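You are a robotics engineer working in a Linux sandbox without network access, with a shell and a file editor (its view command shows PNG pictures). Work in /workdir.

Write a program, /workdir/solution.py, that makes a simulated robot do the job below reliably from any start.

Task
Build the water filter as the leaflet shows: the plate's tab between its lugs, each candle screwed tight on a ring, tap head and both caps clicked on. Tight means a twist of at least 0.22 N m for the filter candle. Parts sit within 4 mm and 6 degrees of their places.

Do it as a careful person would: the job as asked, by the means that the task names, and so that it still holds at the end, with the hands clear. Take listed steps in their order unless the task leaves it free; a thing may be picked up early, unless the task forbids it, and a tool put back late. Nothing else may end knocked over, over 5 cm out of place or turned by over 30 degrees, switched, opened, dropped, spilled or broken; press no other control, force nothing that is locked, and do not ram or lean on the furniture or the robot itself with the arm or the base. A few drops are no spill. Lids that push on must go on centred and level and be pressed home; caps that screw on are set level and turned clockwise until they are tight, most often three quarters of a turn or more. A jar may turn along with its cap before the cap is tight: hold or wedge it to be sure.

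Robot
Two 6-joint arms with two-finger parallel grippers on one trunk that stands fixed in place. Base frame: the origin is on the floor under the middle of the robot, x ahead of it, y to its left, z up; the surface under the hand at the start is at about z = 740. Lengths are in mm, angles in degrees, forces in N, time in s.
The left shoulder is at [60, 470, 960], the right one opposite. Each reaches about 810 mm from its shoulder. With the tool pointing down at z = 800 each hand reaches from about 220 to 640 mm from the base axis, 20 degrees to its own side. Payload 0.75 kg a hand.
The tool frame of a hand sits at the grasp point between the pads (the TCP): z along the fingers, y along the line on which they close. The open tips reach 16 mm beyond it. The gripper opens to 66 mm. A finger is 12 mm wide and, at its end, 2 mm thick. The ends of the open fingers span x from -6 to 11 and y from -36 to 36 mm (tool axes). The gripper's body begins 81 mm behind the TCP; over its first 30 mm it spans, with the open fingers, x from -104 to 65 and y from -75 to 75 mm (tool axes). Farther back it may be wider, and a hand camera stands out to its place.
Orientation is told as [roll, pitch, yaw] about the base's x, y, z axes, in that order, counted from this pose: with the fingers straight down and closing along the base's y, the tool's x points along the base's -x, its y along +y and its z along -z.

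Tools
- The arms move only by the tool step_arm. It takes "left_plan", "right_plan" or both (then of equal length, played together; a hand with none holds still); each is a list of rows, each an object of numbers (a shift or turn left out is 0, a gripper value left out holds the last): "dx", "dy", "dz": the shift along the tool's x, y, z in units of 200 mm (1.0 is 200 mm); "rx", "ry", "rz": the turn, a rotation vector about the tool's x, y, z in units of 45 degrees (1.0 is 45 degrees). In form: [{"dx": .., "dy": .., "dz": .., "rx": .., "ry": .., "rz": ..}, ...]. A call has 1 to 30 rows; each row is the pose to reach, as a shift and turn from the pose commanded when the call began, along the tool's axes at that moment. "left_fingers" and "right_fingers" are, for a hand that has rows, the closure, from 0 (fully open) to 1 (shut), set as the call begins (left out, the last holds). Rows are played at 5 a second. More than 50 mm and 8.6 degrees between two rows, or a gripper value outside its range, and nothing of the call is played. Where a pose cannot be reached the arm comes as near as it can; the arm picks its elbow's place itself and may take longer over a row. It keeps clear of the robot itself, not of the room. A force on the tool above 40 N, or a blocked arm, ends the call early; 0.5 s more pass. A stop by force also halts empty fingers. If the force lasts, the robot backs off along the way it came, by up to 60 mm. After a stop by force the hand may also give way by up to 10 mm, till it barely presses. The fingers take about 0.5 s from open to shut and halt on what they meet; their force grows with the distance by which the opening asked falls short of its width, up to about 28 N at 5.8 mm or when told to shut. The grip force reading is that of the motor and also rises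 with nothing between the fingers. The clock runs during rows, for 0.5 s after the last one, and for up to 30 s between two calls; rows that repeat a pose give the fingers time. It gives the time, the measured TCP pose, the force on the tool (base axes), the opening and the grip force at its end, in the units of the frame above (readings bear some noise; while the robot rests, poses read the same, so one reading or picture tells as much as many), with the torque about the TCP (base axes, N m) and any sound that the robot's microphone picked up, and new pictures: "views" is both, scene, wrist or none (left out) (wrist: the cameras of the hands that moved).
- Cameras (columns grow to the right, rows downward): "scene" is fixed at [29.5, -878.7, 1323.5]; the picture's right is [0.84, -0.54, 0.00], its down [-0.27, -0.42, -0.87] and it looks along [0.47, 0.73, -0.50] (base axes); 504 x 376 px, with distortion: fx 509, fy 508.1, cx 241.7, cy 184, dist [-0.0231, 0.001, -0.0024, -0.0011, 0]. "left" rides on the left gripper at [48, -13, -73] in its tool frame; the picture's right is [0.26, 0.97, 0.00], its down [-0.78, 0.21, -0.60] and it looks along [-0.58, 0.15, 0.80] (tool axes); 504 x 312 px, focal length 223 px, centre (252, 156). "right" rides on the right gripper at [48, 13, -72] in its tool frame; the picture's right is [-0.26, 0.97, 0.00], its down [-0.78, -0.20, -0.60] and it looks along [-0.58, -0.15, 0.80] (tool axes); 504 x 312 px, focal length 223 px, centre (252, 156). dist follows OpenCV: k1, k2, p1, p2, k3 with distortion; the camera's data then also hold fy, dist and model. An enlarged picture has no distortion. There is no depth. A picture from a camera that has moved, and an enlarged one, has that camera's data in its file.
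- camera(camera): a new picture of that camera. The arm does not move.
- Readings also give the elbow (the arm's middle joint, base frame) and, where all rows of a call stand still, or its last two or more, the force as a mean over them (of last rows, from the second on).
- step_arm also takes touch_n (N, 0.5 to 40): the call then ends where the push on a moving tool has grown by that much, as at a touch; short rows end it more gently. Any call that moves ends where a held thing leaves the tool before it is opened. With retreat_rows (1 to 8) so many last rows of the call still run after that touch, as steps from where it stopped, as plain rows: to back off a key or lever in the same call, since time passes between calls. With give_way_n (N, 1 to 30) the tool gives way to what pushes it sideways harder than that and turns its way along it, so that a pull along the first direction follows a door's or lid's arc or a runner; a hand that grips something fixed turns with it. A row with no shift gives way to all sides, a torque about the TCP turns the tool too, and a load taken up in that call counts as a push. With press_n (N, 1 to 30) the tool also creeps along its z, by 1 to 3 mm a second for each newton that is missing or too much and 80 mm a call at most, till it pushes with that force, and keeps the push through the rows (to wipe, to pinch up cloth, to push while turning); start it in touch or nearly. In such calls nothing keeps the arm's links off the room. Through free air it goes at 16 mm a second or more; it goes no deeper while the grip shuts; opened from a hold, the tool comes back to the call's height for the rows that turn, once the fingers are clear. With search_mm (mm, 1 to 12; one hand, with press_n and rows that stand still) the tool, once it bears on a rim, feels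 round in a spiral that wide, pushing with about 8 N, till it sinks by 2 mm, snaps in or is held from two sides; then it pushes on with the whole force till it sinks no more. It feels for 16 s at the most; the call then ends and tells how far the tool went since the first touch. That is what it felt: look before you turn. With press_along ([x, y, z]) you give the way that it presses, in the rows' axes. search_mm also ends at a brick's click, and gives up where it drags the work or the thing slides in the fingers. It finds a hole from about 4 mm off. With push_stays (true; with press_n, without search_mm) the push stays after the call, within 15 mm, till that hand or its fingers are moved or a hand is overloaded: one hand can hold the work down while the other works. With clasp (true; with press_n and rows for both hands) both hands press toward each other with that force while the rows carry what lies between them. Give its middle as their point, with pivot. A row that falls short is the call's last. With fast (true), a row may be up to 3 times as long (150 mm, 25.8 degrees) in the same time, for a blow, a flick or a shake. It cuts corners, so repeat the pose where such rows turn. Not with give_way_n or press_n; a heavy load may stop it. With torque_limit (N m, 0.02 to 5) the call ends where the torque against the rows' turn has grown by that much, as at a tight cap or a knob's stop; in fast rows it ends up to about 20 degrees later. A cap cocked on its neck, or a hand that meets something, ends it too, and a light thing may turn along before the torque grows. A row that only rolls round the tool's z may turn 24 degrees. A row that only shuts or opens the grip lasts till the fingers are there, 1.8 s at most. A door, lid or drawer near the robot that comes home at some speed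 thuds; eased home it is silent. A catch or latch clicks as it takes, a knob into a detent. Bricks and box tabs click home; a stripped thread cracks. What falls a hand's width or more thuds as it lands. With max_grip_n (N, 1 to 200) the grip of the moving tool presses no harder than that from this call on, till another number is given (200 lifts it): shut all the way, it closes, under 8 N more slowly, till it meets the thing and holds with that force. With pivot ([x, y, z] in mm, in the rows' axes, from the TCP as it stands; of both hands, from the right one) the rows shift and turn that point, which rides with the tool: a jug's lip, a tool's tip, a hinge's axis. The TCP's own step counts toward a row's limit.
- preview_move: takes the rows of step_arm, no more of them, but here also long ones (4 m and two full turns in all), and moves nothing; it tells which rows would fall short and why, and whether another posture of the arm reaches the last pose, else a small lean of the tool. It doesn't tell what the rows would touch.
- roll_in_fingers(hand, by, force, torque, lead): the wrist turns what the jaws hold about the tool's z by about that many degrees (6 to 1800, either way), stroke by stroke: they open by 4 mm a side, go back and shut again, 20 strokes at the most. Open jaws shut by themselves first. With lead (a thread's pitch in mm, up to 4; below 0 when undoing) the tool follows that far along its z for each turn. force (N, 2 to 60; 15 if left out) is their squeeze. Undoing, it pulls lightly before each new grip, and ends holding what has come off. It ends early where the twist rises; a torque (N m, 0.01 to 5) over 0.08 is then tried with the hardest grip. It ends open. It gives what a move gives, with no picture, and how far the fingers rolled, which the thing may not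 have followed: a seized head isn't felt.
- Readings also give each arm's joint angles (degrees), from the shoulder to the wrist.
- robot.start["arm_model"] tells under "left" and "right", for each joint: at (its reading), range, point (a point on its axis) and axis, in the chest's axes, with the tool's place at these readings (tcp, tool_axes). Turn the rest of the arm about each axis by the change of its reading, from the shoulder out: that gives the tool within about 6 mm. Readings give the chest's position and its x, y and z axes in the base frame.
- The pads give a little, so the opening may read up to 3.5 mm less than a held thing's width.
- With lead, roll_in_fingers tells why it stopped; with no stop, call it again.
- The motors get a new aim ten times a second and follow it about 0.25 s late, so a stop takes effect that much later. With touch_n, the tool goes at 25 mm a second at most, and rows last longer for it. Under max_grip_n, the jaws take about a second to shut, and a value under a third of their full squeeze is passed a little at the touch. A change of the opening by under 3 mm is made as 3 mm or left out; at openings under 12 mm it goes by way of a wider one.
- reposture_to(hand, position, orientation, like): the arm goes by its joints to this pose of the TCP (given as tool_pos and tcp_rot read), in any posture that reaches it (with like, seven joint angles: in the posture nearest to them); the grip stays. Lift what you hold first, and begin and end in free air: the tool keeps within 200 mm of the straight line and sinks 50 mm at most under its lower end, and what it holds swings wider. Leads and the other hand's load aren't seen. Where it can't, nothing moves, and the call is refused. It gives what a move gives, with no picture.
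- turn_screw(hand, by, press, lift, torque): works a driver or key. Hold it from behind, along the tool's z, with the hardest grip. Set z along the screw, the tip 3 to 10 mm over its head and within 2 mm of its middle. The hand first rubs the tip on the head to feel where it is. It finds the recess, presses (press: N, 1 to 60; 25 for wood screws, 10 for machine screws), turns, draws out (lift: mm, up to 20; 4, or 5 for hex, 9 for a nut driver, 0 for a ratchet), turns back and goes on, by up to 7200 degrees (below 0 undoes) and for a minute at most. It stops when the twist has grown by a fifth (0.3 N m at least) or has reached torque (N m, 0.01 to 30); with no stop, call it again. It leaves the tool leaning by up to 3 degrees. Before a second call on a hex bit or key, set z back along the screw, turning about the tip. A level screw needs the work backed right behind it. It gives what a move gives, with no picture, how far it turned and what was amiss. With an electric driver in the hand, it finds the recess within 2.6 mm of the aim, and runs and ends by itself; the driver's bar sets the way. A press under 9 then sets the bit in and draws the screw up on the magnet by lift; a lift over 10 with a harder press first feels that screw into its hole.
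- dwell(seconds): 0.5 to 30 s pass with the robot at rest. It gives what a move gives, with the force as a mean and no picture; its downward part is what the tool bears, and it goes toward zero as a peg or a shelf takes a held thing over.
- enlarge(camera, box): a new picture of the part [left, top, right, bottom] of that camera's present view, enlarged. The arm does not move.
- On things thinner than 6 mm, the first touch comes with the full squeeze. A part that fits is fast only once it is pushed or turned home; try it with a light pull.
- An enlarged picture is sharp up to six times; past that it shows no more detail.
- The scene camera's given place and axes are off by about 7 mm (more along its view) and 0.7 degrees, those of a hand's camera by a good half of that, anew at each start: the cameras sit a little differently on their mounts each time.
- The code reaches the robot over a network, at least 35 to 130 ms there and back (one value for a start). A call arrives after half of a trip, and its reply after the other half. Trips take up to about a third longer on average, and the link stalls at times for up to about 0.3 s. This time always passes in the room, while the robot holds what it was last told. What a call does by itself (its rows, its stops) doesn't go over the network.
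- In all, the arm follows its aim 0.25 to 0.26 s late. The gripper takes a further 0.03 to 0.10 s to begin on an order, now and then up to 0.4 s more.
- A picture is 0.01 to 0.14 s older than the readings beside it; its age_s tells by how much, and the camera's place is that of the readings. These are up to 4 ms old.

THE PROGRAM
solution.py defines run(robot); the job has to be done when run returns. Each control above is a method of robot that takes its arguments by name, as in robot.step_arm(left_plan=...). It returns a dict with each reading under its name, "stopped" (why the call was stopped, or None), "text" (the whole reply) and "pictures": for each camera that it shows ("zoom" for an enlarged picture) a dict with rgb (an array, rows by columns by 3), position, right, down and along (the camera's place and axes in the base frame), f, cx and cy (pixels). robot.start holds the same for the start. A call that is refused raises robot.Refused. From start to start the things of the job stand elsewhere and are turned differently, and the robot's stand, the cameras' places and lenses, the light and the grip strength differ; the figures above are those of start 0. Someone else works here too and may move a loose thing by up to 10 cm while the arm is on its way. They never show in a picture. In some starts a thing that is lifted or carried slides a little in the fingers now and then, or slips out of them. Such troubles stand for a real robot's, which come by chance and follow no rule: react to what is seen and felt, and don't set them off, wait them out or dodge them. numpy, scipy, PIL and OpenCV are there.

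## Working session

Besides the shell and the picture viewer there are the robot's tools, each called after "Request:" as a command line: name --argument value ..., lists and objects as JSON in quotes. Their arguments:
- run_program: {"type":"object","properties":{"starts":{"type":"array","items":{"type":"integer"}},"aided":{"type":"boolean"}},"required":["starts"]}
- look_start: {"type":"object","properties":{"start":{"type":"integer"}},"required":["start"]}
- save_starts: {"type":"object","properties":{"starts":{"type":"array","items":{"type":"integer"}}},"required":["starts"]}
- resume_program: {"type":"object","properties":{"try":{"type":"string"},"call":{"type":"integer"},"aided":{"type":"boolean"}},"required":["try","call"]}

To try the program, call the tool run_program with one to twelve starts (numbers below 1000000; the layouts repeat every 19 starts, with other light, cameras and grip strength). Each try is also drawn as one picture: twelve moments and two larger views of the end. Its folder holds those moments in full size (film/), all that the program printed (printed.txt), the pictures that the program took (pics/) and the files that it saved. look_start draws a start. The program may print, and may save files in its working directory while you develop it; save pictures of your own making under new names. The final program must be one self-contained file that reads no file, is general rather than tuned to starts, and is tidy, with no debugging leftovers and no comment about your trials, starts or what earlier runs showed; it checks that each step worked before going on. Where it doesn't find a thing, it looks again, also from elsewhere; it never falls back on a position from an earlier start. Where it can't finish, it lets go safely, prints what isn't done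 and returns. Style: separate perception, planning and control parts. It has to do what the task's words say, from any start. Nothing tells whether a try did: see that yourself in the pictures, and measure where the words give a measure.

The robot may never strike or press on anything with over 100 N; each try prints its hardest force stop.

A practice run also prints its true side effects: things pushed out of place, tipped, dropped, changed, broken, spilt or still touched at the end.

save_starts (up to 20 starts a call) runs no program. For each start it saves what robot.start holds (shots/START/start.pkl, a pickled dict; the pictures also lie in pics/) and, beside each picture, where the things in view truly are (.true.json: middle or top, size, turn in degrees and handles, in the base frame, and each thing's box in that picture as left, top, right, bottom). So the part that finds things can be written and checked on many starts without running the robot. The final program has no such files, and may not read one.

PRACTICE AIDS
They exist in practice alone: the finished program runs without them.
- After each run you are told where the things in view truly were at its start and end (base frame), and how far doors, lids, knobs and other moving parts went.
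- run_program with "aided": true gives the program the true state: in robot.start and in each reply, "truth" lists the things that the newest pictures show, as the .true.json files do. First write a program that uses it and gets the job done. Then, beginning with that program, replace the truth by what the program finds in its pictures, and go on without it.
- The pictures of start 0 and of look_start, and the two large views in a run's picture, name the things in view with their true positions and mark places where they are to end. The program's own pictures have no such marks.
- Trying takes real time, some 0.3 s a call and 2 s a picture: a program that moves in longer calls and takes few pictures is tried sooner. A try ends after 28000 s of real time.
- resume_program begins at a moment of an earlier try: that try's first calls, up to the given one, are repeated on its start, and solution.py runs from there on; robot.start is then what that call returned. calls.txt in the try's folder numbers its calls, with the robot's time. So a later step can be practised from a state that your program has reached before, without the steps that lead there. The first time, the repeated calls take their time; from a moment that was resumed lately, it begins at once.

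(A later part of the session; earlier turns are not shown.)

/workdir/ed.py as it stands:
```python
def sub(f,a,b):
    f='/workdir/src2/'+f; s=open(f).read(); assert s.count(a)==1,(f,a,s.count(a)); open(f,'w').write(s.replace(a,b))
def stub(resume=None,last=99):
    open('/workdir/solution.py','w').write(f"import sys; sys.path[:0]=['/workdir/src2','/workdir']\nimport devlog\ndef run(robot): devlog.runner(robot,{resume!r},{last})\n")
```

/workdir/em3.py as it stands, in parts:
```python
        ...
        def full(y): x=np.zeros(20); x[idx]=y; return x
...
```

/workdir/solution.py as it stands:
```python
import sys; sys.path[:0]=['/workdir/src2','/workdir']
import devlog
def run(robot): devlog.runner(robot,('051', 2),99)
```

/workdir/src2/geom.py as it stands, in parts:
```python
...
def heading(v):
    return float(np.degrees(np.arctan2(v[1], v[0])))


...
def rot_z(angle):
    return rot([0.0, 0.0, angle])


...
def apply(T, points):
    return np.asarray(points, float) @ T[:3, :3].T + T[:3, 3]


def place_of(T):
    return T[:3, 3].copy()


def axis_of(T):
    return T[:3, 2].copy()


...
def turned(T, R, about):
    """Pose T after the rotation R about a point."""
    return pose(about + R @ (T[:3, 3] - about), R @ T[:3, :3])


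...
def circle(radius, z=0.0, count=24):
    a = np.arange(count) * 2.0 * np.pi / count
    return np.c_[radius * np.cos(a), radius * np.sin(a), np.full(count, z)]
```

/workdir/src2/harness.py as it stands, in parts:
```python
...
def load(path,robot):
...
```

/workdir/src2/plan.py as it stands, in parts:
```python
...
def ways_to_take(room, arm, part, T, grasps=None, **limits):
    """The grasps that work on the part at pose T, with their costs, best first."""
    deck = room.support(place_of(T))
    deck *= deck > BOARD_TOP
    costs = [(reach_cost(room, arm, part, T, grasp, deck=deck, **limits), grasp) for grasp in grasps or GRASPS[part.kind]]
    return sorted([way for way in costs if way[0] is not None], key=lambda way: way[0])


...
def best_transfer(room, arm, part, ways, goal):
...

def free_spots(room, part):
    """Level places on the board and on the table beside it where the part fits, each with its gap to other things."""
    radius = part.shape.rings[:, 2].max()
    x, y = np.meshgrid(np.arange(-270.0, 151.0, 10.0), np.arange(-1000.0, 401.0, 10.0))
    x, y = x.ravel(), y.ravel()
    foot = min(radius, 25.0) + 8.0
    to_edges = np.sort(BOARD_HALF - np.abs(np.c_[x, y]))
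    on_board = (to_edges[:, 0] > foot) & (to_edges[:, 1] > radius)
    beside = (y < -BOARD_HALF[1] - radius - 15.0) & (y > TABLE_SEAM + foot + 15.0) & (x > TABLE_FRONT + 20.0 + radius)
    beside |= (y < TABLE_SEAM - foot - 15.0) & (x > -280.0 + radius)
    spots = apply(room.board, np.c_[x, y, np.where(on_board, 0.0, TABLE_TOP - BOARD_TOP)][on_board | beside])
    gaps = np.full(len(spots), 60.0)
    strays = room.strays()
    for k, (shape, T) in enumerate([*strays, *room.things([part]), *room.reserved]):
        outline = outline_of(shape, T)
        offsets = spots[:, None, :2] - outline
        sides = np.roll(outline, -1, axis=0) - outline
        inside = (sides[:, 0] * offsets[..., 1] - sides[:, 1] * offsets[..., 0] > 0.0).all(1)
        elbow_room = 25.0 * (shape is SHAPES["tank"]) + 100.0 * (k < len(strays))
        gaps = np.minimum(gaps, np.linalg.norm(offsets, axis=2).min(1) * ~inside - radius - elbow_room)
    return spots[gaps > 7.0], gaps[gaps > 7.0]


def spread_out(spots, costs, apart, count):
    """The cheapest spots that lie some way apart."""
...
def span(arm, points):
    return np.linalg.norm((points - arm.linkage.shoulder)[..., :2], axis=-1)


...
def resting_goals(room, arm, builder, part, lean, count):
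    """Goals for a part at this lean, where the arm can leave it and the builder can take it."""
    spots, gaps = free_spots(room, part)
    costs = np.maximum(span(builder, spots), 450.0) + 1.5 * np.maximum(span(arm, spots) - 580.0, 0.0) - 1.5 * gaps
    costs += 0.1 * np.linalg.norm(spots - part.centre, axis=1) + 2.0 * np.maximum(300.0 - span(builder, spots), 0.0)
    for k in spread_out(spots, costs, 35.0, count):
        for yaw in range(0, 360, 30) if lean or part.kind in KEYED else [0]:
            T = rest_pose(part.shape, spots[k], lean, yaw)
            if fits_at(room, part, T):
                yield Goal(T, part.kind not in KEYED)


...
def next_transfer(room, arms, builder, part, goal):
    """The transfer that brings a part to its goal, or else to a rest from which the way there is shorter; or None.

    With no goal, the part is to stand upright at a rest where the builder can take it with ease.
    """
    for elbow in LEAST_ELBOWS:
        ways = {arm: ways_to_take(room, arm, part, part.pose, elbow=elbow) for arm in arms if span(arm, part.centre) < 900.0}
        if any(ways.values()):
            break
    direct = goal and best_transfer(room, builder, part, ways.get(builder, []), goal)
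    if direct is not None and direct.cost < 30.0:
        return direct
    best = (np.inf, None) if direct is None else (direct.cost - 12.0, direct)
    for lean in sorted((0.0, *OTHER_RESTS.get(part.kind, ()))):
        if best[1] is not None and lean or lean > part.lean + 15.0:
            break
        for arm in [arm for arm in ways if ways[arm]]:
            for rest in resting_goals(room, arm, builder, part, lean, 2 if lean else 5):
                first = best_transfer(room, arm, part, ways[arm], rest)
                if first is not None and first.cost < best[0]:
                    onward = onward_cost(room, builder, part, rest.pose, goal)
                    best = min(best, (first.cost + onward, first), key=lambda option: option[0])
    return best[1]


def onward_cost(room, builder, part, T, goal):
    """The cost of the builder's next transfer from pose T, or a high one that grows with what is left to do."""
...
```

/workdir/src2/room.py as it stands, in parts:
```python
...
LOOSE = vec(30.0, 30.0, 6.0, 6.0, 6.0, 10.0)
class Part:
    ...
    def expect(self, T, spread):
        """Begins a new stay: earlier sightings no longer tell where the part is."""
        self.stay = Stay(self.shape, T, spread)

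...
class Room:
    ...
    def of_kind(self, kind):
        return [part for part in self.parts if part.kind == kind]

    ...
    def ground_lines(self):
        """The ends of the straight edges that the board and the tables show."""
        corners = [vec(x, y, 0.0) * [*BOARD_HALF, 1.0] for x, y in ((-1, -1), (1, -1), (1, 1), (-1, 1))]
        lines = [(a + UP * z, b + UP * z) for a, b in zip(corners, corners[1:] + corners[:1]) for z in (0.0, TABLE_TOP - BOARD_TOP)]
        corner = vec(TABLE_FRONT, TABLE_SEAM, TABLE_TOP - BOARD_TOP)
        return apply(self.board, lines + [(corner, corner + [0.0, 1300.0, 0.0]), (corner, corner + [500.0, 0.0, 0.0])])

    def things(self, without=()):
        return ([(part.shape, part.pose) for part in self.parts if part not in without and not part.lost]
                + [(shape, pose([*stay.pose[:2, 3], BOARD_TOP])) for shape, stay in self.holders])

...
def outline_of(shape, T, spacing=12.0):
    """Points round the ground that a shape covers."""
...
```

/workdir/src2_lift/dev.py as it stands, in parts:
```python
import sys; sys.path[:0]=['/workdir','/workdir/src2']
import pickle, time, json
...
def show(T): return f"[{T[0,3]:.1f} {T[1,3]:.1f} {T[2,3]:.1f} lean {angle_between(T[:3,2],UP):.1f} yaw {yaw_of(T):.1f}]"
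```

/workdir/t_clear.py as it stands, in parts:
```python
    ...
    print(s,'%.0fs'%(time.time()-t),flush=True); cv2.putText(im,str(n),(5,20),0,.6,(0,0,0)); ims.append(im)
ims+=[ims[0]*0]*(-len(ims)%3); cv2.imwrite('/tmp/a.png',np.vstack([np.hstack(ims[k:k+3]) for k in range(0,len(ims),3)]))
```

```bash
cd /workdir && cat > /tmp/t2.py <<'E'
import sys; sys.path[:0]=['/workdir/src2','/workdir']
from job import *
from dev import *
import harness,time
job=harness.load('/workdir/runs/052_start45/fail_207.pkl',None)
room=job.room; arm=job.right
c=[p for p in room.of_kind('candle') if p.lean>45][0]; T0=c.pose
print(show(room.board))
for g in resting_goals(room,arm,arm,c,0.0,8):
    print('stand',place_of(g.pose),span(arm,place_of(g.pose))//1,[(f.family[2],None if w is None else round(w[0])) for f in [next(x for x in GRASPS['candle'] if x.family==('body',62.0,t)) for t in (35,-35,45,-45,55,-55)] for w in [g.way(room,arm,c,f)]])
ways=ways_to_take(room,arm,c,c.pose); print([(round(k),g.family) for k,g in ways])
for g in resting_goals(room,arm,arm,c,90.5,4):
    t=best_transfer(room,arm,c,ways,g)
    print('lie',show(g.pose),t and round(t.cost),round(onward_cost(room,arm,c,g.pose,None)),[(round(k),x.family[2]) for k,x in ways_to_take(room,arm,c,g.pose) if x.tilt<56][:2])
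img=np.full((1000,700,3),255,np.uint8)
P=lambda p:(int((p[0]-150)*1),int(100-p[1]*0.85))
for sh,T in room.things()+list(room.reserved): cv2.polylines(img,[np.array([P(p) for p in outline_of(sh,T)])],True,(0,0,0),1)
cv2.polylines(img,[np.array([P(p[0]) for p in room.ground_lines()[:8]])],True,(255,0,0),1)
for s in free_spots(room,c)[0]: cv2.circle(img,P(s),1,(0,160,0),-1)
cv2.imwrite('/tmp/a.png',cv2.resize(img,None,fx=.7,fy=.7,interpolation=cv2.INTER_AREA))
E
python3 /tmp/t2.py | cut -c1-200
```

```text
[553.8 23.8 752.0 lean 0.0 yaw 2.0]
stand [ 435.  -300.6  752. ] 411.0 [(35, 25), (-35, 12), (45, 26), (-45, 22), (55, None), (-55, None)]
stand [ 464.3 -279.5  752. ] 446.0 [(35, None), (-35, 13), (45, None), (-45, None), (55, None), (-55, None)]
stand [ 329.7 -724.5  740. ] 370.0 [(35, 8), (-35, 7), (45, 10), (-45, 8), (55, 12), (-55, 9)]
stand [ 436.4 -340.5  752. ] 397.0 [(35, 8), (-35, 7), (45, 11), (-45, 9), (55, 15), (-55, 10)]
stand [ 519.6 -717.9  740. ] 522.0 [(35, 7), (-35, 6), (45, 9), (-45, 8), (55, 10), (-55, 9)]
stand [ 369.7 -723.1  740. ] 399.0 [(35, 7), (-35, 7), (45, 10), (-45, 8), (55, 13), (-55, 10)]
stand [ 480.  -729.3  740. ] 493.0 [(35, 7), (-35, 6), (45, 9), (-45, 8), (55, 10), (-55, 9)]
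stand [ 430. -731.  740.] 452.0 [(35, 7), (-35, 6), (45, 9), (-45, 8), (55, 10), (-55, 9)]
[(13, ('body', 62.0, -135)), (13, ('body', 62.0, -135)), (17, ('body', 62.0, -110)), (18, ('body', 62.0, 110)), (21, ('body', 32.0, -135)), (21, ('body', 32.0, 135)), (22, ('body', 32.0, 144)), (22, (
lie [383.5 -300.6 776.7 lean 90.5 yaw 180.0] 53 314 []
lie [390.4 -326.3 776.7 lean 90.5 yaw -150.0] None 313 []
lie [409.3 -345.2 776.7 lean 90.5 yaw -120.0] 49 315 []
lie [479.6 -274.8 776.7 lean 90.5 yaw 30.0] None 206 [(15, -55)]
lie [412.8 -279.5 776.7 lean 90.5 yaw 180.0] None 321 []
lie [515.8 -279.5 776.7 lean 90.5 yaw -0.0] None 339 []
lie [278.2 -724.5 764.7 lean 90.5 yaw 180.0] 28 308 []
lie [285.1 -750.2 764.7 lean 90.5 yaw -150.0] 36 205 [(15, 55), (15, 45)]
lie [304.0 -769.1 764.7 lean 90.5 yaw -120.0] None 197 [(6, 55), (8, -55)]
lie [381.2 -724.5 764.7 lean 90.5 yaw -0.0] None 198 [(8, 55), (10, -55)]
lie [374.3 -698.7 764.7 lean 90.5 yaw 30.0] 34 207 [(17, 55), (17, 45)]
lie [355.5 -679.9 764.7 lean 90.5 yaw 60.0] 26 313 []
lie [329.7 -673.0 764.7 lean 90.5 yaw 90.0] 23 308 []
lie [285.1 -698.7 764.7 lean 90.5 yaw 150.0] None 305 []
lie [410.7 -385.1 776.7 lean 90.5 yaw -120.0] 44 313 []
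lie [436.4 -392.0 776.7 lean 90.5 yaw -90.0] None 317 []
lie [462.2 -295.9 776.7 lean 90.5 yaw 60.0] None 209 [(19, 45), (20, 55)]
lie [436.4 -289.0 776.7 lean 90.5 yaw 90.0] None 324 []
```

View /tmp/a.png

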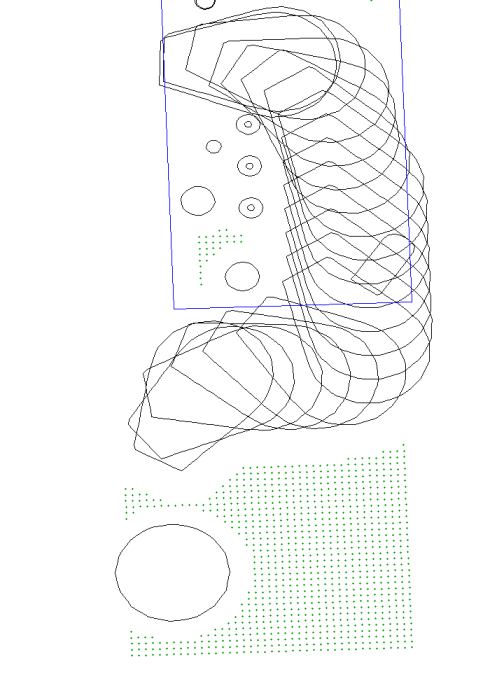

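```bash
cd /workdir && cat > /tmp/e9.py <<'E'
from ed import *
sub('plan.py','''def free_spots(room, part):
    """Level places on the board and on the table beside it where the part fits, each with its gap to other things."""
    radius = part.shape.rings[:, 2].max()
''','''def free_spots(room, part, lean=0.0):
    """Level places on the board and on the table beside it where the part fits, each with its gap to other things."""
    radius = part.shape.size + 10.0 if 45.0 < lean < 135.0 else part.shape.rings[:, 2].max()
''')
sub('plan.py','''    spots, gaps = free_spots(room, part)
    costs = np.maximum(span(builder, spots), 450.0)''','''    spots, gaps = free_spots(room, part, lean)
    costs = np.maximum(span(builder, spots), 450.0)''')
sub('plan.py','for k in spread_out(spots, costs, 35.0, count):','for k in spread_out(spots, costs, 70.0 if lean else 35.0, count):')
sub('plan.py','lean, 2 if lean else 5):','lean, 3 if lean else 6):')
E
PYTHONPATH=/workdir python3 /tmp/e9.py; cat > /tmp/t2.py <<'E'
import sys; sys.path[:0]=['/workdir/src2','/workdir']
from job import *
from dev import *
import harness,time
job=harness.load('/workdir/runs/052_start45/fail_207.pkl',None)
room=job.room; arm=job.right
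c=[p for p in room.of_kind('candle') if p.lean>45][0]; T0=c.pose
for yaw in range(0,360,30):
  c.expect(turned(T0,rot_z(yaw),apply(T0,c.shape.centre)),LOOSE); out=[]; t0=time.time()
  for k in range(4):
    t=next_transfer(room,job.arms,arm,c,None)
    if t is None: out.append(None); break
    out.append((round(t.cost),t.grasp.family[1:],np.round(place_of(t.result)[:2]).tolist())); c.expect(t.result,LOOSE)
    if c.lean<1: break
  print(round(heading(axis_of(T0))+yaw)%360,out,'%.0fs'%(time.time()-t0))
E
python3 /tmp/t2.py | cut -c1-200
```

```text
56 [(37, (62.0, 110), [530.0, -779.0]), (16, (62.0, -55), [330.0, -724.0])] 6s
86 [None] 0s
116 [None] 0s
146 [(20, (62.0, -45), [330.0, -724.0])] 3s
176 [(16, (62.0, -55), [330.0, -724.0])] 3s
206 [(17, (62.0, -55), [330.0, -724.0])] 3s
236 [(19, (62.0, -35), [330.0, -724.0])] 4s
266 [None] 0s
296 [None] 0s
326 [(37, (62.0, 110), [530.0, -779.0]), (16, (62.0, -55), [330.0, -724.0])] 6s
356 [(37, (62.0, -135), [504.0, -683.0]), (10, (62.0, 90), [530.0, -779.0]), (16, (62.0, -55), [330.0, -724.0])] 8s
26 [(26, (62.0, -135), [504.0, -683.0]), (10, (62.0, 90), [530.0, -779.0]), (16, (62.0, -55), [330.0, -724.0])] 8s
```

```bash
cd /workdir && python3 -c "
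from ed import *
stub(('052',3),99)"
```

```text
(no output)
```

Request:
resume_program --try "052_start45" --call 143 --aided true

```text
start 45: the program ran to its end; ended at 1970 s after 1032 calls; force stops 0; side effects: none; picture: runs/053_start45/film.png
truly, at the start (base frame, mm): filter tank middle [587.0, 35.0, 848.0], turned -88.0 degrees; candle plate middle [618.0, 241.0, 780.0], turned -88.0 degrees; sealing ring middle [505.0, -84.0, 762.0], turned -88.0 degrees; sealing ring middle [508.0, -154.0, 762.0], turned -88.0 degrees; sealing ring middle [511.0, -224.0, 762.0], turned -88.0 degrees; filter barrel middle [644.0, -178.0, 819.0], turned -88.0 degrees; filter lid middle [462.0, 360.0, 766.0], turned -88.0 degrees; strainer cup middle [681.0, 495.0, 765.0], turned -177.0 degrees; filter candle middle [692.0, -305.0, 776.0], turned 57.0 degrees; filter candle middle [595.0, -335.0, 803.0], turned -88.0 degrees; filter candle middle [500.0, -339.0, 803.0], turned -88.0 degrees; dust cap middle [458.0, 204.0, 760.0], turned 118.0 degrees; tap head middle [442.0, 124.0, 766.0], turned -88.0 degrees; vent cap middle [457.0, -122.0, 761.0], turned 86.0 degrees; black work board middle [555.0, 33.0, 754.0], turned -88.0 degrees
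truly, at the end (base frame, mm): filter tank middle [441.0, -537.0, 836.0], turned -27.0 degrees; candle plate middle [455.0, -511.0, 944.0], turned -28.0 degrees; filter barrel middle [460.0, -503.0, 1000.0], turned -58.0 degrees; filter lid middle [460.0, -503.0, 1074.0], turned 177.0 degrees; strainer cup middle [461.0, -503.0, 1082.0], turned 177.0 degrees; filter candle middle [481.0, -462.0, 989.0], turned 85.0 degrees; filter candle middle [483.0, -542.0, 989.0], turned -123.0 degrees; filter candle middle [413.0, -504.0, 989.0], turned -155.0 degrees; dust cap middle [461.0, -503.0, 1101.0], turned 55.0 degrees; tap head middle [399.0, -617.0, 868.0], turned -84.0 degrees; vent cap middle [459.0, -503.0, 971.0], turned 30.0 degrees
END 17
```

View /workdir/runs/053_start45/film.png

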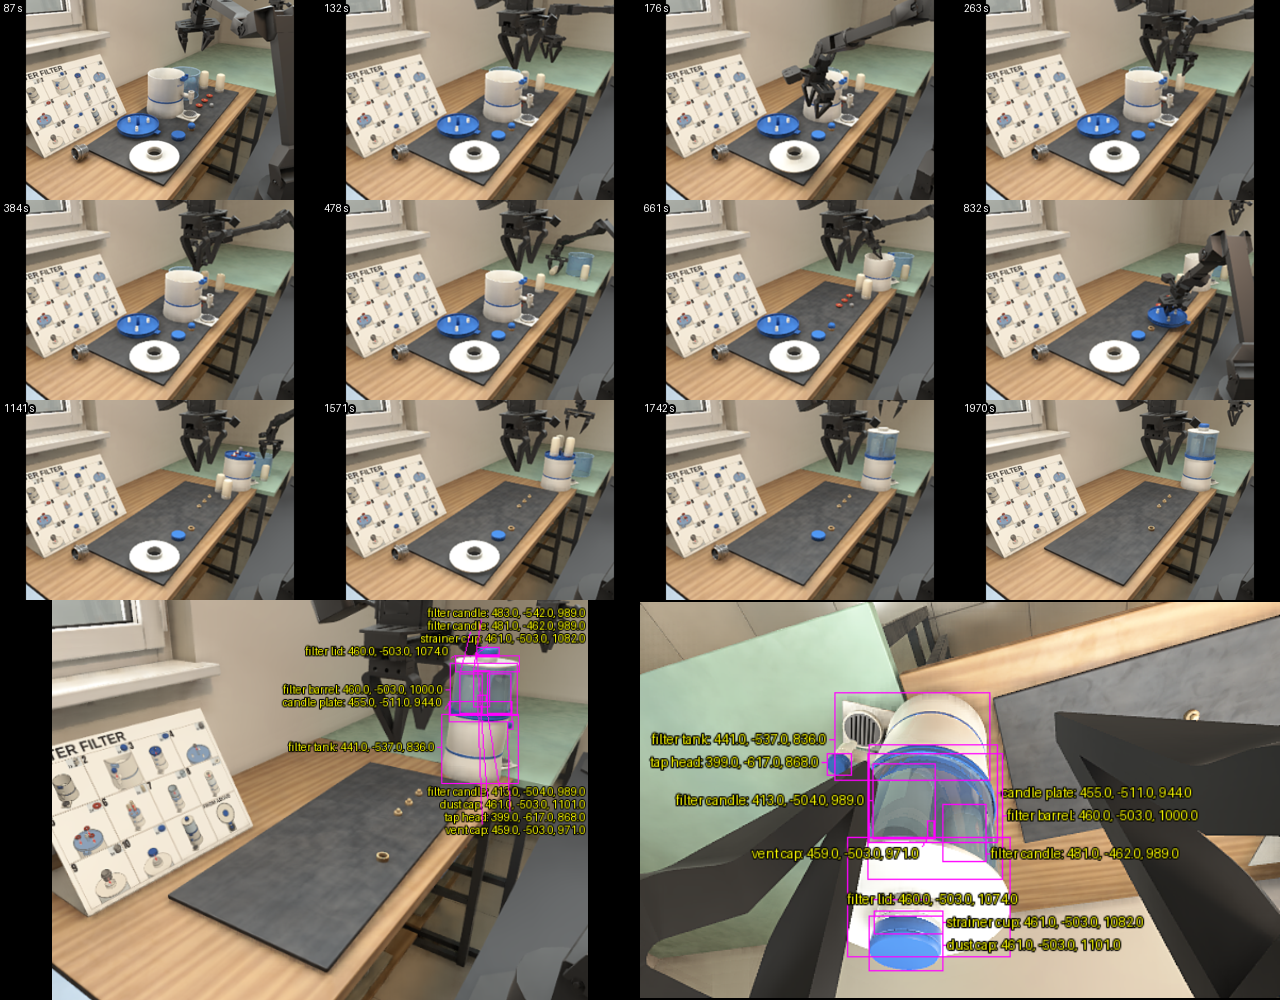

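```bash
cd /workdir && python3 -c "
from ed import *
stub(None,99)"
```

```text
(no output)
```

Request:
run_program --starts '[41,42,43,46,47,49,50,55,56,57,58,64]' --aided true

```text
start 41: the program ran to its end; ended at 1941 s after 1107 calls; force stops 0; side effects: none; picture: runs/054_start41/film.png
truly, at the start (base frame, mm): filter tank middle [468.0, 66.0, 848.0], turned -92.0 degrees; candle plate middle [514.0, 270.0, 780.0], turned -92.0 degrees; sealing ring middle [378.0, -46.0, 762.0], turned -92.0 degrees; sealing ring middle [376.0, -116.0, 762.0], turned -92.0 degrees; sealing ring middle [374.0, -186.0, 762.0], turned -92.0 degrees; filter barrel middle [571.0, -178.0, 819.0], turned -5.0 degrees; filter lid middle [343.0, 486.0, 765.0], turned 175.0 degrees; strainer cup middle [558.0, 459.0, 773.0], turned 24.0 degrees; filter candle middle [546.0, -306.0, 803.0], turned -92.0 degrees; filter candle middle [451.0, -303.0, 803.0], turned -92.0 degrees; filter candle middle [371.0, -322.0, 776.0], turned -115.0 degrees; dust cap middle [327.0, 255.0, 760.0], turned -92.0 degrees; tap head middle [329.0, 165.0, 766.0], turned -92.0 degrees; vent cap middle [307.0, -79.0, 761.0], turned -92.0 degrees; black work board middle [437.0, 67.0, 754.0], turned -92.0 degrees
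truly, at the end (base frame, mm): filter tank middle [409.0, -516.0, 837.0], turned -158.0 degrees; candle plate middle [418.0, -543.0, 944.0], turned -158.0 degrees; filter barrel middle [422.0, -551.0, 1000.0], turned 89.0 degrees; filter lid middle [422.0, -550.0, 1074.0], turned -62.0 degrees; strainer cup middle [421.0, -550.0, 1082.0], turned -101.0 degrees; filter candle middle [450.0, -516.0, 989.0], turned -78.0 degrees; filter candle middle [438.0, -595.0, 989.0], turned -140.0 degrees; filter candle middle [375.0, -545.0, 989.0], turned -17.0 degrees; dust cap middle [421.0, -550.0, 1101.0], turned 179.0 degrees; tap head middle [375.0, -433.0, 868.0], turned 140.0 degrees; vent cap middle [421.0, -552.0, 971.0], turned -179.0 degrees
END 17

start 42: the program ran to its end; ended at 1977 s after 1112 calls; force stops 0; side effects: none; picture: runs/054_start42/film.png
truly, at the start (base frame, mm): filter tank middle [568.0, -44.0, 848.0], turned -89.0 degrees; candle plate middle [605.0, 162.0, 780.0], turned -89.0 degrees; sealing ring middle [482.0, -160.0, 762.0], turned -89.0 degrees; sealing ring middle [483.0, -230.0, 762.0], turned -89.0 degrees; sealing ring middle [484.0, -300.0, 762.0], turned -89.0 degrees; filter barrel middle [606.0, -247.0, 819.0], turned 88.0 degrees; filter lid middle [484.0, 356.0, 766.0], turned -91.0 degrees; strainer cup middle [651.0, 355.0, 773.0], turned -50.0 degrees; filter candle middle [660.0, -413.0, 803.0], turned -89.0 degrees; filter candle middle [570.0, -392.0, 776.0], turned -162.0 degrees; filter candle middle [470.0, -415.0, 803.0], turned -89.0 degrees; dust cap middle [438.0, 158.0, 760.0], turned -72.0 degrees; tap head middle [425.0, 50.0, 766.0], turned -89.0 degrees; vent cap middle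 [413.0, -195.0, 761.0], turned -89.0 degrees; black work board middle [536.0, -44.0, 754.0], turned -89.0 degrees
truly, at the end (base frame, mm): filter tank middle [430.0, -612.0, 836.0], turned 153.0 degrees; candle plate middle [416.0, -638.0, 944.0], turned 152.0 degrees; filter barrel middle [411.0, -646.0, 1000.0], turned 52.0 degrees; filter lid middle [411.0, -645.0, 1074.0], turned 54.0 degrees; strainer cup middle [411.0, -646.0, 1082.0], turned 174.0 degrees; filter candle middle [458.0, -644.0, 989.0], turned -65.0 degrees; filter candle middle [390.0, -686.0, 989.0], turned -113.0 degrees; filter candle middle [388.0, -606.0, 989.0], turned -125.0 degrees; dust cap middle [411.0, -646.0, 1101.0], turned 174.0 degrees; tap head middle [470.0, -532.0, 868.0], turned 108.0 degrees
END 17

start 43: the program ran to its end; ended at 1877 s after 1077 calls; force stops 0; side effects: none; picture: runs/054_start43/film.png
truly, at the start (base frame, mm): filter tank middle [521.0, -23.0, 848.0], turned -90.0 degrees; candle plate middle [560.0, 182.0, 780.0], turned -90.0 degrees; sealing ring middle [435.0, -139.0, 762.0], turned -90.0 degrees; sealing ring middle [436.0, -209.0, 762.0], turned -90.0 degrees; sealing ring middle [436.0, -279.0, 762.0], turned -90.0 degrees; filter barrel middle [571.0, -238.0, 819.0], turned -90.0 degrees; filter lid middle [445.0, 384.0, 766.0], turned 12.0 degrees; strainer cup middle [612.0, 336.0, 773.0], turned 158.0 degrees; filter candle middle [611.0, -393.0, 803.0], turned -90.0 degrees; filter candle middle [516.0, -393.0, 803.0], turned -90.0 degrees; filter candle middle [421.0, -394.0, 803.0], turned -90.0 degrees; dust cap middle [374.0, 161.0, 760.0], turned -90.0 degrees; tap head middle [379.0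, 71.0, 766.0], turned -90.0 degrees; vent cap middle [365.0, -174.0, 761.0], turned -90.0 degrees; black work board middle [490.0, -24.0, 754.0], turned -90.0 degrees
truly, at the end (base frame, mm): filter tank middle [386.0, -603.0, 836.0], turned -165.0 degrees; candle plate middle [394.0, -631.0, 944.0], turned -165.0 degrees; filter barrel middle [395.0, -640.0, 1000.0], turned -107.0 degrees; filter lid middle [395.0, -639.0, 1074.0], turned 180.0 degrees; strainer cup middle [396.0, -639.0, 1082.0], turned 44.0 degrees; filter candle middle [429.0, -607.0, 989.0], turned -82.0 degrees; filter candle middle [408.0, -684.0, 989.0], turned -143.0 degrees; filter candle middle [352.0, -628.0, 989.0], turned -142.0 degrees; dust cap middle [396.0, -639.0, 1101.0], turned -176.0 degrees; tap head middle [362.0, -517.0, 868.0], turned 151.0 degrees; vent cap middle [396.0, -640.0, 971.0], turned -60.0 degrees
END 17

start 46: the program ran to its end; ended at 2032 s after 1157 calls; force stops 0; side effects: none; picture: runs/054_start46/film.png
truly, at the start (base frame, mm): filter tank middle [475.0, -18.0, 848.0], turned -90.0 degrees; candle plate middle [514.0, 187.0, 780.0], turned -90.0 degrees; sealing ring middle [388.0, -133.0, 762.0], turned -90.0 degrees; sealing ring middle [388.0, -203.0, 762.0], turned -90.0 degrees; sealing ring middle [389.0, -273.0, 762.0], turned -90.0 degrees; filter barrel middle [547.0, -230.0, 819.0], turned 28.0 degrees; filter lid middle [340.0, 409.0, 764.0], turned -171.0 degrees; strainer cup middle [567.0, 344.0, 773.0], turned -36.0 degrees; filter candle middle [576.0, -384.0, 776.0], turned 111.0 degrees; filter candle middle [469.0, -388.0, 803.0], turned -90.0 degrees; filter candle middle [374.0, -388.0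, 803.0], turned -90.0 degrees; dust cap middle [331.0, 154.0, 760.0], turned -54.0 degrees; tap head middle [333.0, 77.0, 766.0], turned -90.0 degrees; vent cap middle [318.0, -168.0, 761.0], turned -90.0 degrees; black work board middle [443.0, -18.0, 754.0], turned -90.0 degrees
truly, at the end (base frame, mm): filter tank middle [379.0, -606.0, 836.0], turned -164.0 degrees; candle plate middle [388.0, -635.0, 944.0], turned -164.0 degrees; filter barrel middle [390.0, -644.0, 1000.0], turned 9.0 degrees; filter lid middle [388.0, -642.0, 1074.0], turned -38.0 degrees; strainer cup middle [389.0, -643.0, 1082.0], turned -170.0 degrees; filter candle middle [403.0, -688.0, 989.0], turned -13.0 degrees; filter candle middle [423.0, -610.0, 989.0], turned -80.0 degrees; filter candle middle [346.0, -632.0, 989.0], turned -142.0 degrees; dust cap middle [389.0, -643.0, 1101.0], turned -155.0 degrees; tap head middle [354.0, -520.0, 869.0], turned 153.0 degrees
END 17

start 47: the program ran to its end; ended at 1996 s after 1138 calls; force stops 0; side effects: none; picture: runs/054_start47/film.png
truly, at the start (base frame, mm): filter tank middle [482.0, 33.0, 848.0], turned -87.0 degrees; candle plate middle [511.0, 240.0, 780.0], turned -87.0 degrees; sealing ring middle [401.0, -86.0, 762.0], turned -87.0 degrees; sealing ring middle [405.0, -156.0, 762.0], turned -87.0 degrees; sealing ring middle [408.0, -226.0, 762.0], turned -87.0 degrees; filter barrel middle [600.0, -166.0, 819.0], turned 170.0 degrees; filter lid middle [354.0, 357.0, 766.0], turned -87.0 degrees; strainer cup middle [506.0, 441.0, 773.0], turned -44.0 degrees; filter candle middle [571.0, -348.0, 776.0], turned 90.0 degrees; filter candle middle [494.0, -337.0, 803.0], turned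 -87.0 degrees; filter candle middle [399.0, -342.0, 803.0], turned -87.0 degrees; dust cap middle [326.0, 210.0, 760.0], turned -87.0 degrees; tap head middle [336.0, 120.0, 766.0], turned -87.0 degrees; vent cap middle [333.0, -125.0, 761.0], turned -87.0 degrees; black work board middle [450.0, 31.0, 754.0], turned -87.0 degrees
truly, at the end (base frame, mm): filter tank middle [406.0, -545.0, 836.0], turned -162.0 degrees; candle plate middle [414.0, -574.0, 944.0], turned -164.0 degrees; filter barrel middle [415.0, -583.0, 1000.0], turned -116.0 degrees; filter lid middle [414.0, -582.0, 1074.0], turned 148.0 degrees; strainer cup middle [414.0, -582.0, 1082.0], turned -179.0 degrees; filter candle middle [372.0, -572.0, 989.0], turned -67.0 degrees; filter candle middle [448.0, -549.0, 989.0], turned -35.0 degrees; filter candle middle [429.0, -626.0, 989.0], turned -138.0 degrees; dust cap middle [414.0, -582.0, 1101.0], turned 178.0 degrees; tap head middle [378.0, -459.0, 868.0], turned 157.0 degrees; vent cap middle [416.0, -582.0, 971.0], turned -145.0 degrees
END 17

start 49: the program ran to its end; ended at 1920 s after 1100 calls; force stops 0; side effects: none; picture: runs/054_start49/film.png
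truly, at the start (base frame, mm): filter tank middle [487.0, 12.0, 848.0], turned -88.0 degrees; candle plate middle [521.0, 218.0, 780.0], turned -88.0 degrees; sealing ring middle [404.0, -106.0, 762.0], turned -88.0 degrees; sealing ring middle [406.0, -176.0, 762.0], turned -88.0 degrees; sealing ring middle [408.0, -246.0, 762.0], turned -88.0 degrees; filter barrel middle [568.0, -195.0, 819.0], turned -110.0 degrees; filter lid middle [366.0, 338.0, 766.0], turned -88.0 degrees; strainer cup middle [532.0, 415.0, 773.0], turned -57.0 degrees; filter candle middle [586.0, -356.0, 803.0], turned -88.0 degrees; filter candle middle [497.0, -345.0, 776.0], turned 0.0 degrees; filter candle middle [396.0, -361.0, 803.0], turned -88.0 degrees; dust cap middle [336.0, 193.0, 760.0], turned -88.0 degrees; tap head middle [343.0, 103.0, 766.0], turned -88.0 degrees; vent cap middle [335.0, -143.0, 761.0], turned -88.0 degrees; black work board middle [456.0, 11.0, 754.0], turned -88.0 degrees
truly, at the end (base frame, mm): filter tank middle [401.0, -574.0, 836.0], turned -163.0 degrees; candle plate middle [409.0, -602.0, 944.0], turned -165.0 degrees; filter barrel middle [411.0, -612.0, 1000.0], turned -131.0 degrees; filter lid middle [410.0, -611.0, 1074.0], turned 90.0 degrees; strainer cup middle [410.0, -610.0, 1082.0], turned 150.0 degrees; filter candle middle [423.0, -655.0, 989.0], turned -140.0 degrees; filter candle middle [443.0, -578.0, 989.0], turned 37.0 degrees; filter candle middle [367.0, -599.0, 989.0], turned -141.0 degrees; dust cap middle [410.0, -610.0, 1101.0], turned -175.0 degrees; tap head middle [375.0, -489.0, 869.0], turned 153.0 degrees
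END 17

start 50: the program ran to its end; ended at 2141 s after 1183 calls; force stops 0; side effects: none; picture: runs/054_start50/film.png
truly, at the start (base frame, mm): filter tank middle [536.0, -10.0, 848.0], turned -88.0 degrees; candle plate middle [570.0, 196.0, 780.0], turned -88.0 degrees; sealing ring middle [453.0, -127.0, 762.0], turned -88.0 degrees; sealing ring middle [454.0, -197.0, 762.0], turned -88.0 degrees; sealing ring middle [456.0, -267.0, 762.0], turned -88.0 degrees; filter barrel middle [574.0, -249.0, 819.0], turned 1.0 degrees; filter lid middle [401.0, 404.0, 766.0], turned 177.0 degrees; strainer cup middle [631.0, 361.0, 773.0], turned -143.0 degrees; filter candle middle [634.0, -377.0, 803.0], turned -88.0 degrees; filter candle middle [537.0, -397.0, 776.0], turned 149.0 degrees; filter candle middle [459.0, -382.0, 776.0], turned 85.0 degrees; dust cap middle [384.0, 171.0, 760.0], turned -88.0 degrees; tap head middle [392.0, 81.0, 766.0], turned -88.0 degrees; vent cap middle [397.0, -147.0, 761.0], turned 18.0 degrees; black work board middle [504.0, -11.0, 754.0], turned -88.0 degrees
truly, at the end (base frame, mm): filter tank middle [387.0, -590.0, 836.0], turned -165.0 degrees; candle plate middle [396.0, -619.0, 944.0], turned -165.0 degrees; filter barrel middle [398.0, -627.0, 1000.0], turned 164.0 degrees; filter lid middle [398.0, -625.0, 1074.0], turned 120.0 degrees; strainer cup middle [397.0, -625.0, 1082.0], turned 81.0 degrees; filter candle middle [354.0, -616.0, 989.0], turned -96.0 degrees; filter candle middle [411.0, -672.0, 989.0], turned 2.0 degrees; filter candle middle [431.0, -595.0, 989.0], turned 144.0 degrees; dust cap middle [397.0, -625.0, 1101.0], turned 169.0 degrees; tap head middle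 [363.0, -504.0, 869.0], turned 151.0 degrees; vent cap middle [399.0, -628.0, 971.0], turned 95.0 degrees
END 17

start 55: the program ran to its end; ended at 2171 s after 1232 calls; force stops 0; side effects: none; picture: runs/054_start55/film.png
truly, at the start (base frame, mm): filter tank middle [475.0, 38.0, 848.0], turned -88.0 degrees; candle plate middle [506.0, 245.0, 780.0], turned -88.0 degrees; sealing ring middle [394.0, -80.0, 762.0], turned -88.0 degrees; sealing ring middle [396.0, -150.0, 762.0], turned -88.0 degrees; sealing ring middle [399.0, -220.0, 762.0], turned -88.0 degrees; filter barrel middle [584.0, -168.0, 819.0], turned -21.0 degrees; filter lid middle [350.0, 363.0, 766.0], turned -88.0 degrees; strainer cup middle [591.0, 457.0, 773.0], turned 74.0 degrees; filter candle middle [579.0, -327.0, 803.0], turned -88.0 degrees; filter candle middle [481.0, -351.0, 776.0], turned -21.0 degrees; filter candle middle [389.0, -335.0, 803.0], turned -88.0 degrees; dust cap middle [321.0, 217.0, 760.0], turned -88.0 degrees; tap head middle [330.0, 127.0, 766.0], turned -88.0 degrees; vent cap middle [325.0, -118.0, 761.0], turned -88.0 degrees; black work board middle [444.0, 37.0, 754.0], turned -88.0 degrees
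truly, at the end (base frame, mm): filter tank middle [397.0, -545.0, 836.0], turned -160.0 degrees; candle plate middle [409.0, -574.0, 944.0], turned -160.0 degrees; filter barrel middle [412.0, -583.0, 1000.0], turned -107.0 degrees; filter lid middle [412.0, -582.0, 1074.0], turned 156.0 degrees; strainer cup middle [412.0, -583.0, 1082.0], turned -50.0 degrees; filter candle middle [428.0, -626.0, 989.0], turned -135.0 degrees; filter candle middle [441.0, -547.0, 989.0], turned 122.0 degrees; filter candle middle [367.0, -575.0, 989.0], turned -135.0 degrees; dust cap middle [412.0, -583.0, 1101.0], turned 176.0 degrees; tap head middle [367.0, -461.0, 868.0], turned 117.0 degrees; vent cap middle [412.0, -583.0, 971.0], turned -51.0 degrees
While fitting the tap head: the tap head is not where it was.
END 17

start 56: the program ran to its end; ended at 2062 s after 1198 calls; force stops 0; side effects: none; picture: runs/054_start56/film.png
truly, at the start (base frame, mm): filter tank middle [531.0, 52.0, 848.0], turned -93.0 degrees; candle plate middle [580.0, 255.0, 780.0], turned -93.0 degrees; sealing ring middle [439.0, -58.0, 762.0], turned -93.0 degrees; sealing ring middle [435.0, -128.0, 762.0], turned -93.0 degrees; sealing ring middle [432.0, -198.0, 762.0], turned -93.0 degrees; filter barrel middle [569.0, -165.0, 819.0], turned -93.0 degrees; filter lid middle [435.0, 387.0, 766.0], turned -93.0 degrees; strainer cup middle [584.0, 451.0, 773.0], turned 51.0 degrees; filter candle middle [620.0, -322.0, 776.0], turned -74.0 degrees; filter candle middle [530.0, -301.0, 776.0], turned 38.0 degrees; filter candle middle [411.0, -312.0, 803.0], turned -93.0 degrees; dust cap middle [393.0, 244.0, 760.0], turned -93.0 degrees; tap head middle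 [394.0, 154.0, 766.0], turned -93.0 degrees; vent cap middle [367.0, -90.0, 761.0], turned -93.0 degrees; black work board middle [499.0, 54.0, 754.0], turned -93.0 degrees
truly, at the end (base frame, mm): filter tank middle [398.0, -526.0, 836.0], turned -156.0 degrees; candle plate middle [410.0, -553.0, 944.0], turned -157.0 degrees; filter barrel middle [414.0, -562.0, 1000.0], turned -81.0 degrees; filter lid middle [411.0, -561.0, 1074.0], turned 144.0 degrees; strainer cup middle [411.0, -562.0, 1082.0], turned -91.0 degrees; filter candle middle [368.0, -556.0, 989.0], turned 16.0 degrees; filter candle middle [441.0, -524.0, 989.0], turned 93.0 degrees; filter candle middle [432.0, -603.0, 989.0], turned -152.0 degrees; dust cap middle [411.0, -562.0, 1101.0], turned 157.0 degrees; tap head middle [361.0, -444.0, 869.0], turned 127.0 degrees
END 17

start 57: the program ran to its end; ended at 2173 s after 1198 calls; force stops 0; side effects: none; picture: runs/054_start57/film.png
truly, at the start (base frame, mm): filter tank middle [483.0, -94.0, 848.0], turned -88.0 degrees; candle plate middle [514.0, 113.0, 780.0], turned -88.0 degrees; sealing ring middle [401.0, -212.0, 762.0], turned -88.0 degrees; sealing ring middle [403.0, -282.0, 762.0], turned -88.0 degrees; sealing ring middle [406.0, -352.0, 762.0], turned -88.0 degrees; filter barrel middle [571.0, -299.0, 819.0], turned -92.0 degrees; filter lid middle [359.0, 232.0, 766.0], turned -88.0 degrees; strainer cup middle [581.0, 346.0, 768.0], turned 53.0 degrees; filter candle middle [589.0, -439.0, 776.0], turned 11.0 degrees; filter candle middle [505.0, -441.0, 776.0], turned -34.0 degrees; filter candle middle [400.0, -433.0, 776.0], turned 108.0 degrees; dust cap middle [320.0, 97.0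, 760.0], turned -13.0 degrees; tap head middle [338.0, -4.0, 766.0], turned -88.0 degrees; vent cap middle [351.0, -246.0, 761.0], turned -16.0 degrees; black work board middle [451.0, -95.0, 754.0], turned -88.0 degrees
truly, at the end (base frame, mm): filter tank middle [420.0, -644.0, 836.0], turned 130.0 degrees; candle plate middle [399.0, -662.0, 944.0], turned 129.0 degrees; filter barrel middle [392.0, -667.0, 1000.0], turned -174.0 degrees; filter lid middle [392.0, -666.0, 1074.0], turned 96.0 degrees; strainer cup middle [392.0, -665.0, 1082.0], turned 176.0 degrees; filter candle middle [356.0, -696.0, 989.0], turned 43.0 degrees; filter candle middle [385.0, -622.0, 989.0], turned -12.0 degrees; filter candle middle [435.0, -684.0, 989.0], turned -24.0 degrees; dust cap middle [392.0, -665.0, 1101.0], turned -115.0 degrees; tap head middle [489.0, -587.0, 868.0], turned 87.0 degrees
While placing the tank: the right arm stopped: stopped in row 8 (right hand): the held thing left the tool; the commanded pose is now the measured one.
END 17

start 58: the program ran to its end; ended at 2020 s after 1143 calls; force stops 0; side effects: none; picture: runs/054_start58/film.png
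truly, at the start (base frame, mm): filter tank middle [515.0, -38.0, 848.0], turned -89.0 degrees; candle plate middle [551.0, 168.0, 780.0], turned -89.0 degrees; sealing ring middle [430.0, -154.0, 762.0], turned -89.0 degrees; sealing ring middle [431.0, -224.0, 762.0], turned -89.0 degrees; sealing ring middle [432.0, -294.0, 762.0], turned -89.0 degrees; filter barrel middle [567.0, -252.0, 819.0], turned -89.0 degrees; filter lid middle [398.0, 291.0, 766.0], turned -89.0 degrees; strainer cup middle [607.0, 327.0, 773.0], turned 147.0 degrees; filter candle middle [609.0, -406.0, 803.0], turned -89.0 degrees; filter candle middle [530.0, -389.0, 776.0], turned 82.0 degrees; filter candle middle [424.0, -402.0, 776.0], turned 118.0 degrees; dust cap middle [361.0, 155.0, 760.0], turned -99.0 degrees; tap head middle [372.0, 55.0, 766.0], turned -89.0 degrees; vent cap middle [361.0, -190.0, 761.0], turned -89.0 degrees; black work board middle [483.0, -38.0, 754.0], turned -89.0 degrees
truly, at the end (base frame, mm): filter tank middle [370.0, -619.0, 837.0], turned -160.0 degrees; candle plate middle [380.0, -647.0, 944.0], turned -161.0 degrees; filter barrel middle [384.0, -656.0, 1000.0], turned 62.0 degrees; filter lid middle [383.0, -655.0, 1074.0], turned 89.0 degrees; strainer cup middle [383.0, -654.0, 1082.0], turned 3.0 degrees; filter candle middle [337.0, -647.0, 989.0], turned -62.0 degrees; filter candle middle [413.0, -621.0, 989.0], turned 107.0 degrees; filter candle middle [397.0, -699.0, 989.0], turned 10.0 degrees; dust cap middle [383.0, -654.0, 1101.0], turned 156.0 degrees; tap head middle [339.0, -535.0, 869.0], turned 157.0 degrees; vent cap middle [383.0, -656.0, 971.0], turned -119.0 degrees
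END 17

start 64: the program ran to its end; ended at 1969 s after 1156 calls; force stops 0; side effects: none; picture: runs/054_start64/film.png
truly, at the start (base frame, mm): filter tank middle [587.0, 35.0, 848.0], turned -88.0 degrees; candle plate middle [618.0, 241.0, 780.0], turned -88.0 degrees; sealing ring middle [505.0, -84.0, 762.0], turned -88.0 degrees; sealing ring middle [508.0, -154.0, 762.0], turned -88.0 degrees; sealing ring middle [511.0, -224.0, 762.0], turned -88.0 degrees; filter barrel middle [644.0, -178.0, 819.0], turned -88.0 degrees; filter lid middle [462.0, 360.0, 766.0], turned -88.0 degrees; strainer cup middle [681.0, 495.0, 765.0], turned -177.0 degrees; filter candle middle [692.0, -305.0, 776.0], turned 57.0 degrees; filter candle middle [595.0, -335.0, 803.0], turned -88.0 degrees; filter candle middle [500.0, -339.0, 803.0], turned -88.0 degrees; dust cap middle [458.0, 204.0, 760.0], turned 118.0 degrees; tap head middle [442.0, 124.0, 766.0], turned -88.0 degrees; vent cap middle [457.0, -122.0, 761.0], turned 86.0 degrees
truly, at the end (base frame, mm): filter tank middle [441.0, -522.0, 836.0], turned -33.0 degrees; candle plate middle [459.0, -498.0, 944.0], turned -35.0 degrees; filter barrel middle [465.0, -491.0, 1000.0], turned -63.0 degrees; filter lid middle [464.0, -490.0, 1074.0], turned -143.0 degrees; strainer cup middle [465.0, -490.0, 1082.0], turned 172.0 degrees; filter candle middle [490.0, -453.0, 989.0], turned 147.0 degrees; filter candle middle [483.0, -533.0, 989.0], turned -130.0 degrees; filter candle middle [418.0, -487.0, 989.0], turned -146.0 degrees; dust cap middle [465.0, -490.0, 1101.0], turned 51.0 degrees; tap head middle [392.0, -598.0, 868.0], turned -91.0 degrees; vent cap middle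 [464.0, -491.0, 971.0], turned 36.0 degrees
END 17
```

```bash
cd /workdir; ls runs/054_start56 | grep -v "^m[0-9]" | tr '\n' ' '; ls runs/054_start56/film | tr '\n' ' '; grep SEATED runs/054_start56/log.txt | cut -c1-140; cat src2/harness.py; cat src2/dev.py
```

```text
calls.txt ck00_0.pkl ck01_21.pkl ck02_39.pkl ck03_136.pkl ck04_361.pkl ck05_433.pkl ck06_502.pkl ck07_545.pkl ck08_587.pkl ck09_631.pkl ck10_678.pkl ck11_757.pkl ck12_837.pkl ck13_917.pkl ck14_990.pkl ck15_1057.pkl ck16_1129.pkl ck17_1197.pkl fail_1197.pkl fail_1198.pkl film film.png log.txt pics printed.txt replies.txt solution.py views.pkl 00_0s.png 01_54s.png 02_98s.png 03_167s.png 04_297s.png 05_497s.png 06_682s.png 07_954s.png 08_1177s.png 09_1454s.png 10_1707s.png 11_2062s.png  < sits_well ('SEATED', 'tap head', True, True, '[0.2 -0.7 1.4 lean 0.5 yaw 104.4]') 0s
 < sits_well ('SEATED', 'plate', True, False, '[-2.1 -1.5 -0.0 lean 0.1 yaw 0.0]') 0s
 < sits_well ('SEATED', 'vent cap', True, True, '[-0.1 -0.2 0.5 lean 0.5 yaw 179.9]') 0s
 < sits_well ('SEATED', 'ring', True, False, '[0.0 -0.6 -0.7 lean 0.1 yaw -165.4]') 0s
 < sits_well ('SEATED', 'ring', True, False, '[-0.8 -0.2 -0.7 lean 0.2 yaw 179.6]') 0s
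 < sits_well ('SEATED', 'ring', True, False, '[0.1 -0.1 -0.5 lean 0.2 yaw -134.9]') 0s
 < sits_well ('SEATED', 'candle', True, True, '[-0.1 0.2 1.5 lean 0.2 yaw 48.0]') 0s
 < sits_well ('SEATED', 'candle', True, True, '[0.1 0.4 1.4 lean 0.1 yaw -175.4]') 0s
 < sits_well ('SEATED', 'candle', True, True, '[0.2 0.2 1.4 lean 0.1 yaw 169.0]') 0s
 < sits_well ('SEATED', 'barrel', True, False, '[-1.5 -1.0 0.4 lean 0.1 yaw -102.1]') 0s
 < sits_well ('SEATED', 'lid', True, False, '[-0.7 0.4 -0.5 lean 0.1 yaw -135.0]') 0s
 < sits_well ('SEATED', 'strainer', True, False, '[0.0 1.2 -1.1 lean 0.6 yaw -15.8]') 0s
 < sits_well ('SEATED', 'dust cap', True, True, '[1.0 -0.6 1.9 lean 0.6 yaw 29.4]') 0s
"""Development only: counts calls, keeps checkpoints, resumes."""
import pickle, os, io
class Counting:
    def __init__(s,robot,n=0): s._r=robot; s.start=robot.start; s.Refused=robot.Refused; s.n=n
    def __getattr__(s,k):
        f=getattr(s._r,k)
        def g(*a,**kw):
            s.n+=1; r=f(*a,**kw)
            if k not in ('camera','enlarge'):
                with open('replies.txt','a') as o: o.write(f"#{s.n} {k} { {a:(len(b) if a.endswith('plan') else b) for a,b in kw.items()} }\n"+r['text']+'\n')
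            return r
        return g
def dump(job,path):
    import parts, shapes
    names={id(v):k for k,v in parts.SHAPES.items()}
    class P(pickle.Pickler):
        def persistent_id(s,o): return 'robot' if isinstance(o,Counting) else names.get(id(o))
    with open(path,'wb') as f: P(f).dump(job)
def load(path,robot):
    import parts
    class U(pickle.Unpickler):
        def persistent_load(s,k): return robot if k=='robot' else parts.SHAPES[k]
    job=U(open(path,'rb')).load()
    for p in job.room.parts:
        if p.seat: p.seat=next(s for s in parts.LEAFLET if s.kind==p.seat.kind and abs(s.place-p.seat.place).max()<1)
    return job

def spy(Arm):
    old=Arm.play
    def play(self,commands,**o):
        before=self.joints.copy(); known=self.aim_known
        r=old(self,commands,**o)
        with open('moves.pkl','ab') as f: pickle.dump(dict(n=self.robot.n,side=self.side,before=before,cmd=commands[-1],prev=commands[-2] if len(commands)>1 else None,q=self.joints,F=self.force,M=self.moment,held=self.held and self.held.kind,stopped=r,known=known),f)
        return r
    Arm.play=play
import sys; sys.path[:0]=['/workdir','/workdir/src2']
import pickle, time, json
from parts import *
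from mont import mont
np.set_printoptions(precision=1,suppress=True,linewidth=200)
NAMES={'filter tank':'tank','candle plate':'plate','sealing ring':'ring','filter barrel':'barrel','filter lid':'lid','strainer cup':'strainer','filter candle':'candle','dust cap':'dust cap','tap head':'tap head','vent cap':'vent cap','black work board':'board'}
HEIGHT={'tank':193,'plate':57,'ring':5,'barrel':135,'lid':29,'strainer':42,'candle':103,'dust cap':16,'tap head':28,'vent cap':18,'board':28}
def true_pose(t):
    n=NAMES[t['name']]; R=rot_z(t['yaw']-90); c=np.array(t['centre'])
    if n=='board': return pose([c[0],c[1],752],rot_z(t['yaw']+90))
    off={'tank':38.5,'plate':9}.get(n,0)
    p=c-R[:,0]*off; p[2]=t['foot_top_z'][0]
    return pose(p,R)
def draw(view,items,scale=1):
    im=cv2.resize(view.rgb[...,::-1].copy(),None,fx=scale,fy=scale,interpolation=cv2.INTER_CUBIC if scale>=1 else cv2.INTER_AREA)
    h=cv2.resize(view.hidden,None,fx=scale,fy=scale,interpolation=cv2.INTER_NEAREST)
    cv2.drawContours(im,cv2.findContours(h,cv2.RETR_LIST,cv2.CHAIN_APPROX_NONE)[0],-1,(255,0,255),1)
    for shape,T in items:
        e=Edges(shape,T,view)
        if len(e.points)<3: continue
        px,n,off,st=e.responses(T,3); w=(st*np.exp(-.5*(off/.9)**2)).max(1)
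        for p,ww in zip(px*scale,w):
            cv2.circle(im,(int((p[0]-.5)*16),int((p[1]-.5)*16)),14,(0,255,0) if ww>.4 else (0,0,255),-1,cv2.LINE_AA,4)
    return im
def show(T): return f"[{T[0,3]:.1f} {T[1,3]:.1f} {T[2,3]:.1f} lean {angle_between(T[:3,2],UP):.1f} yaw {yaw_of(T):.1f}]"
```

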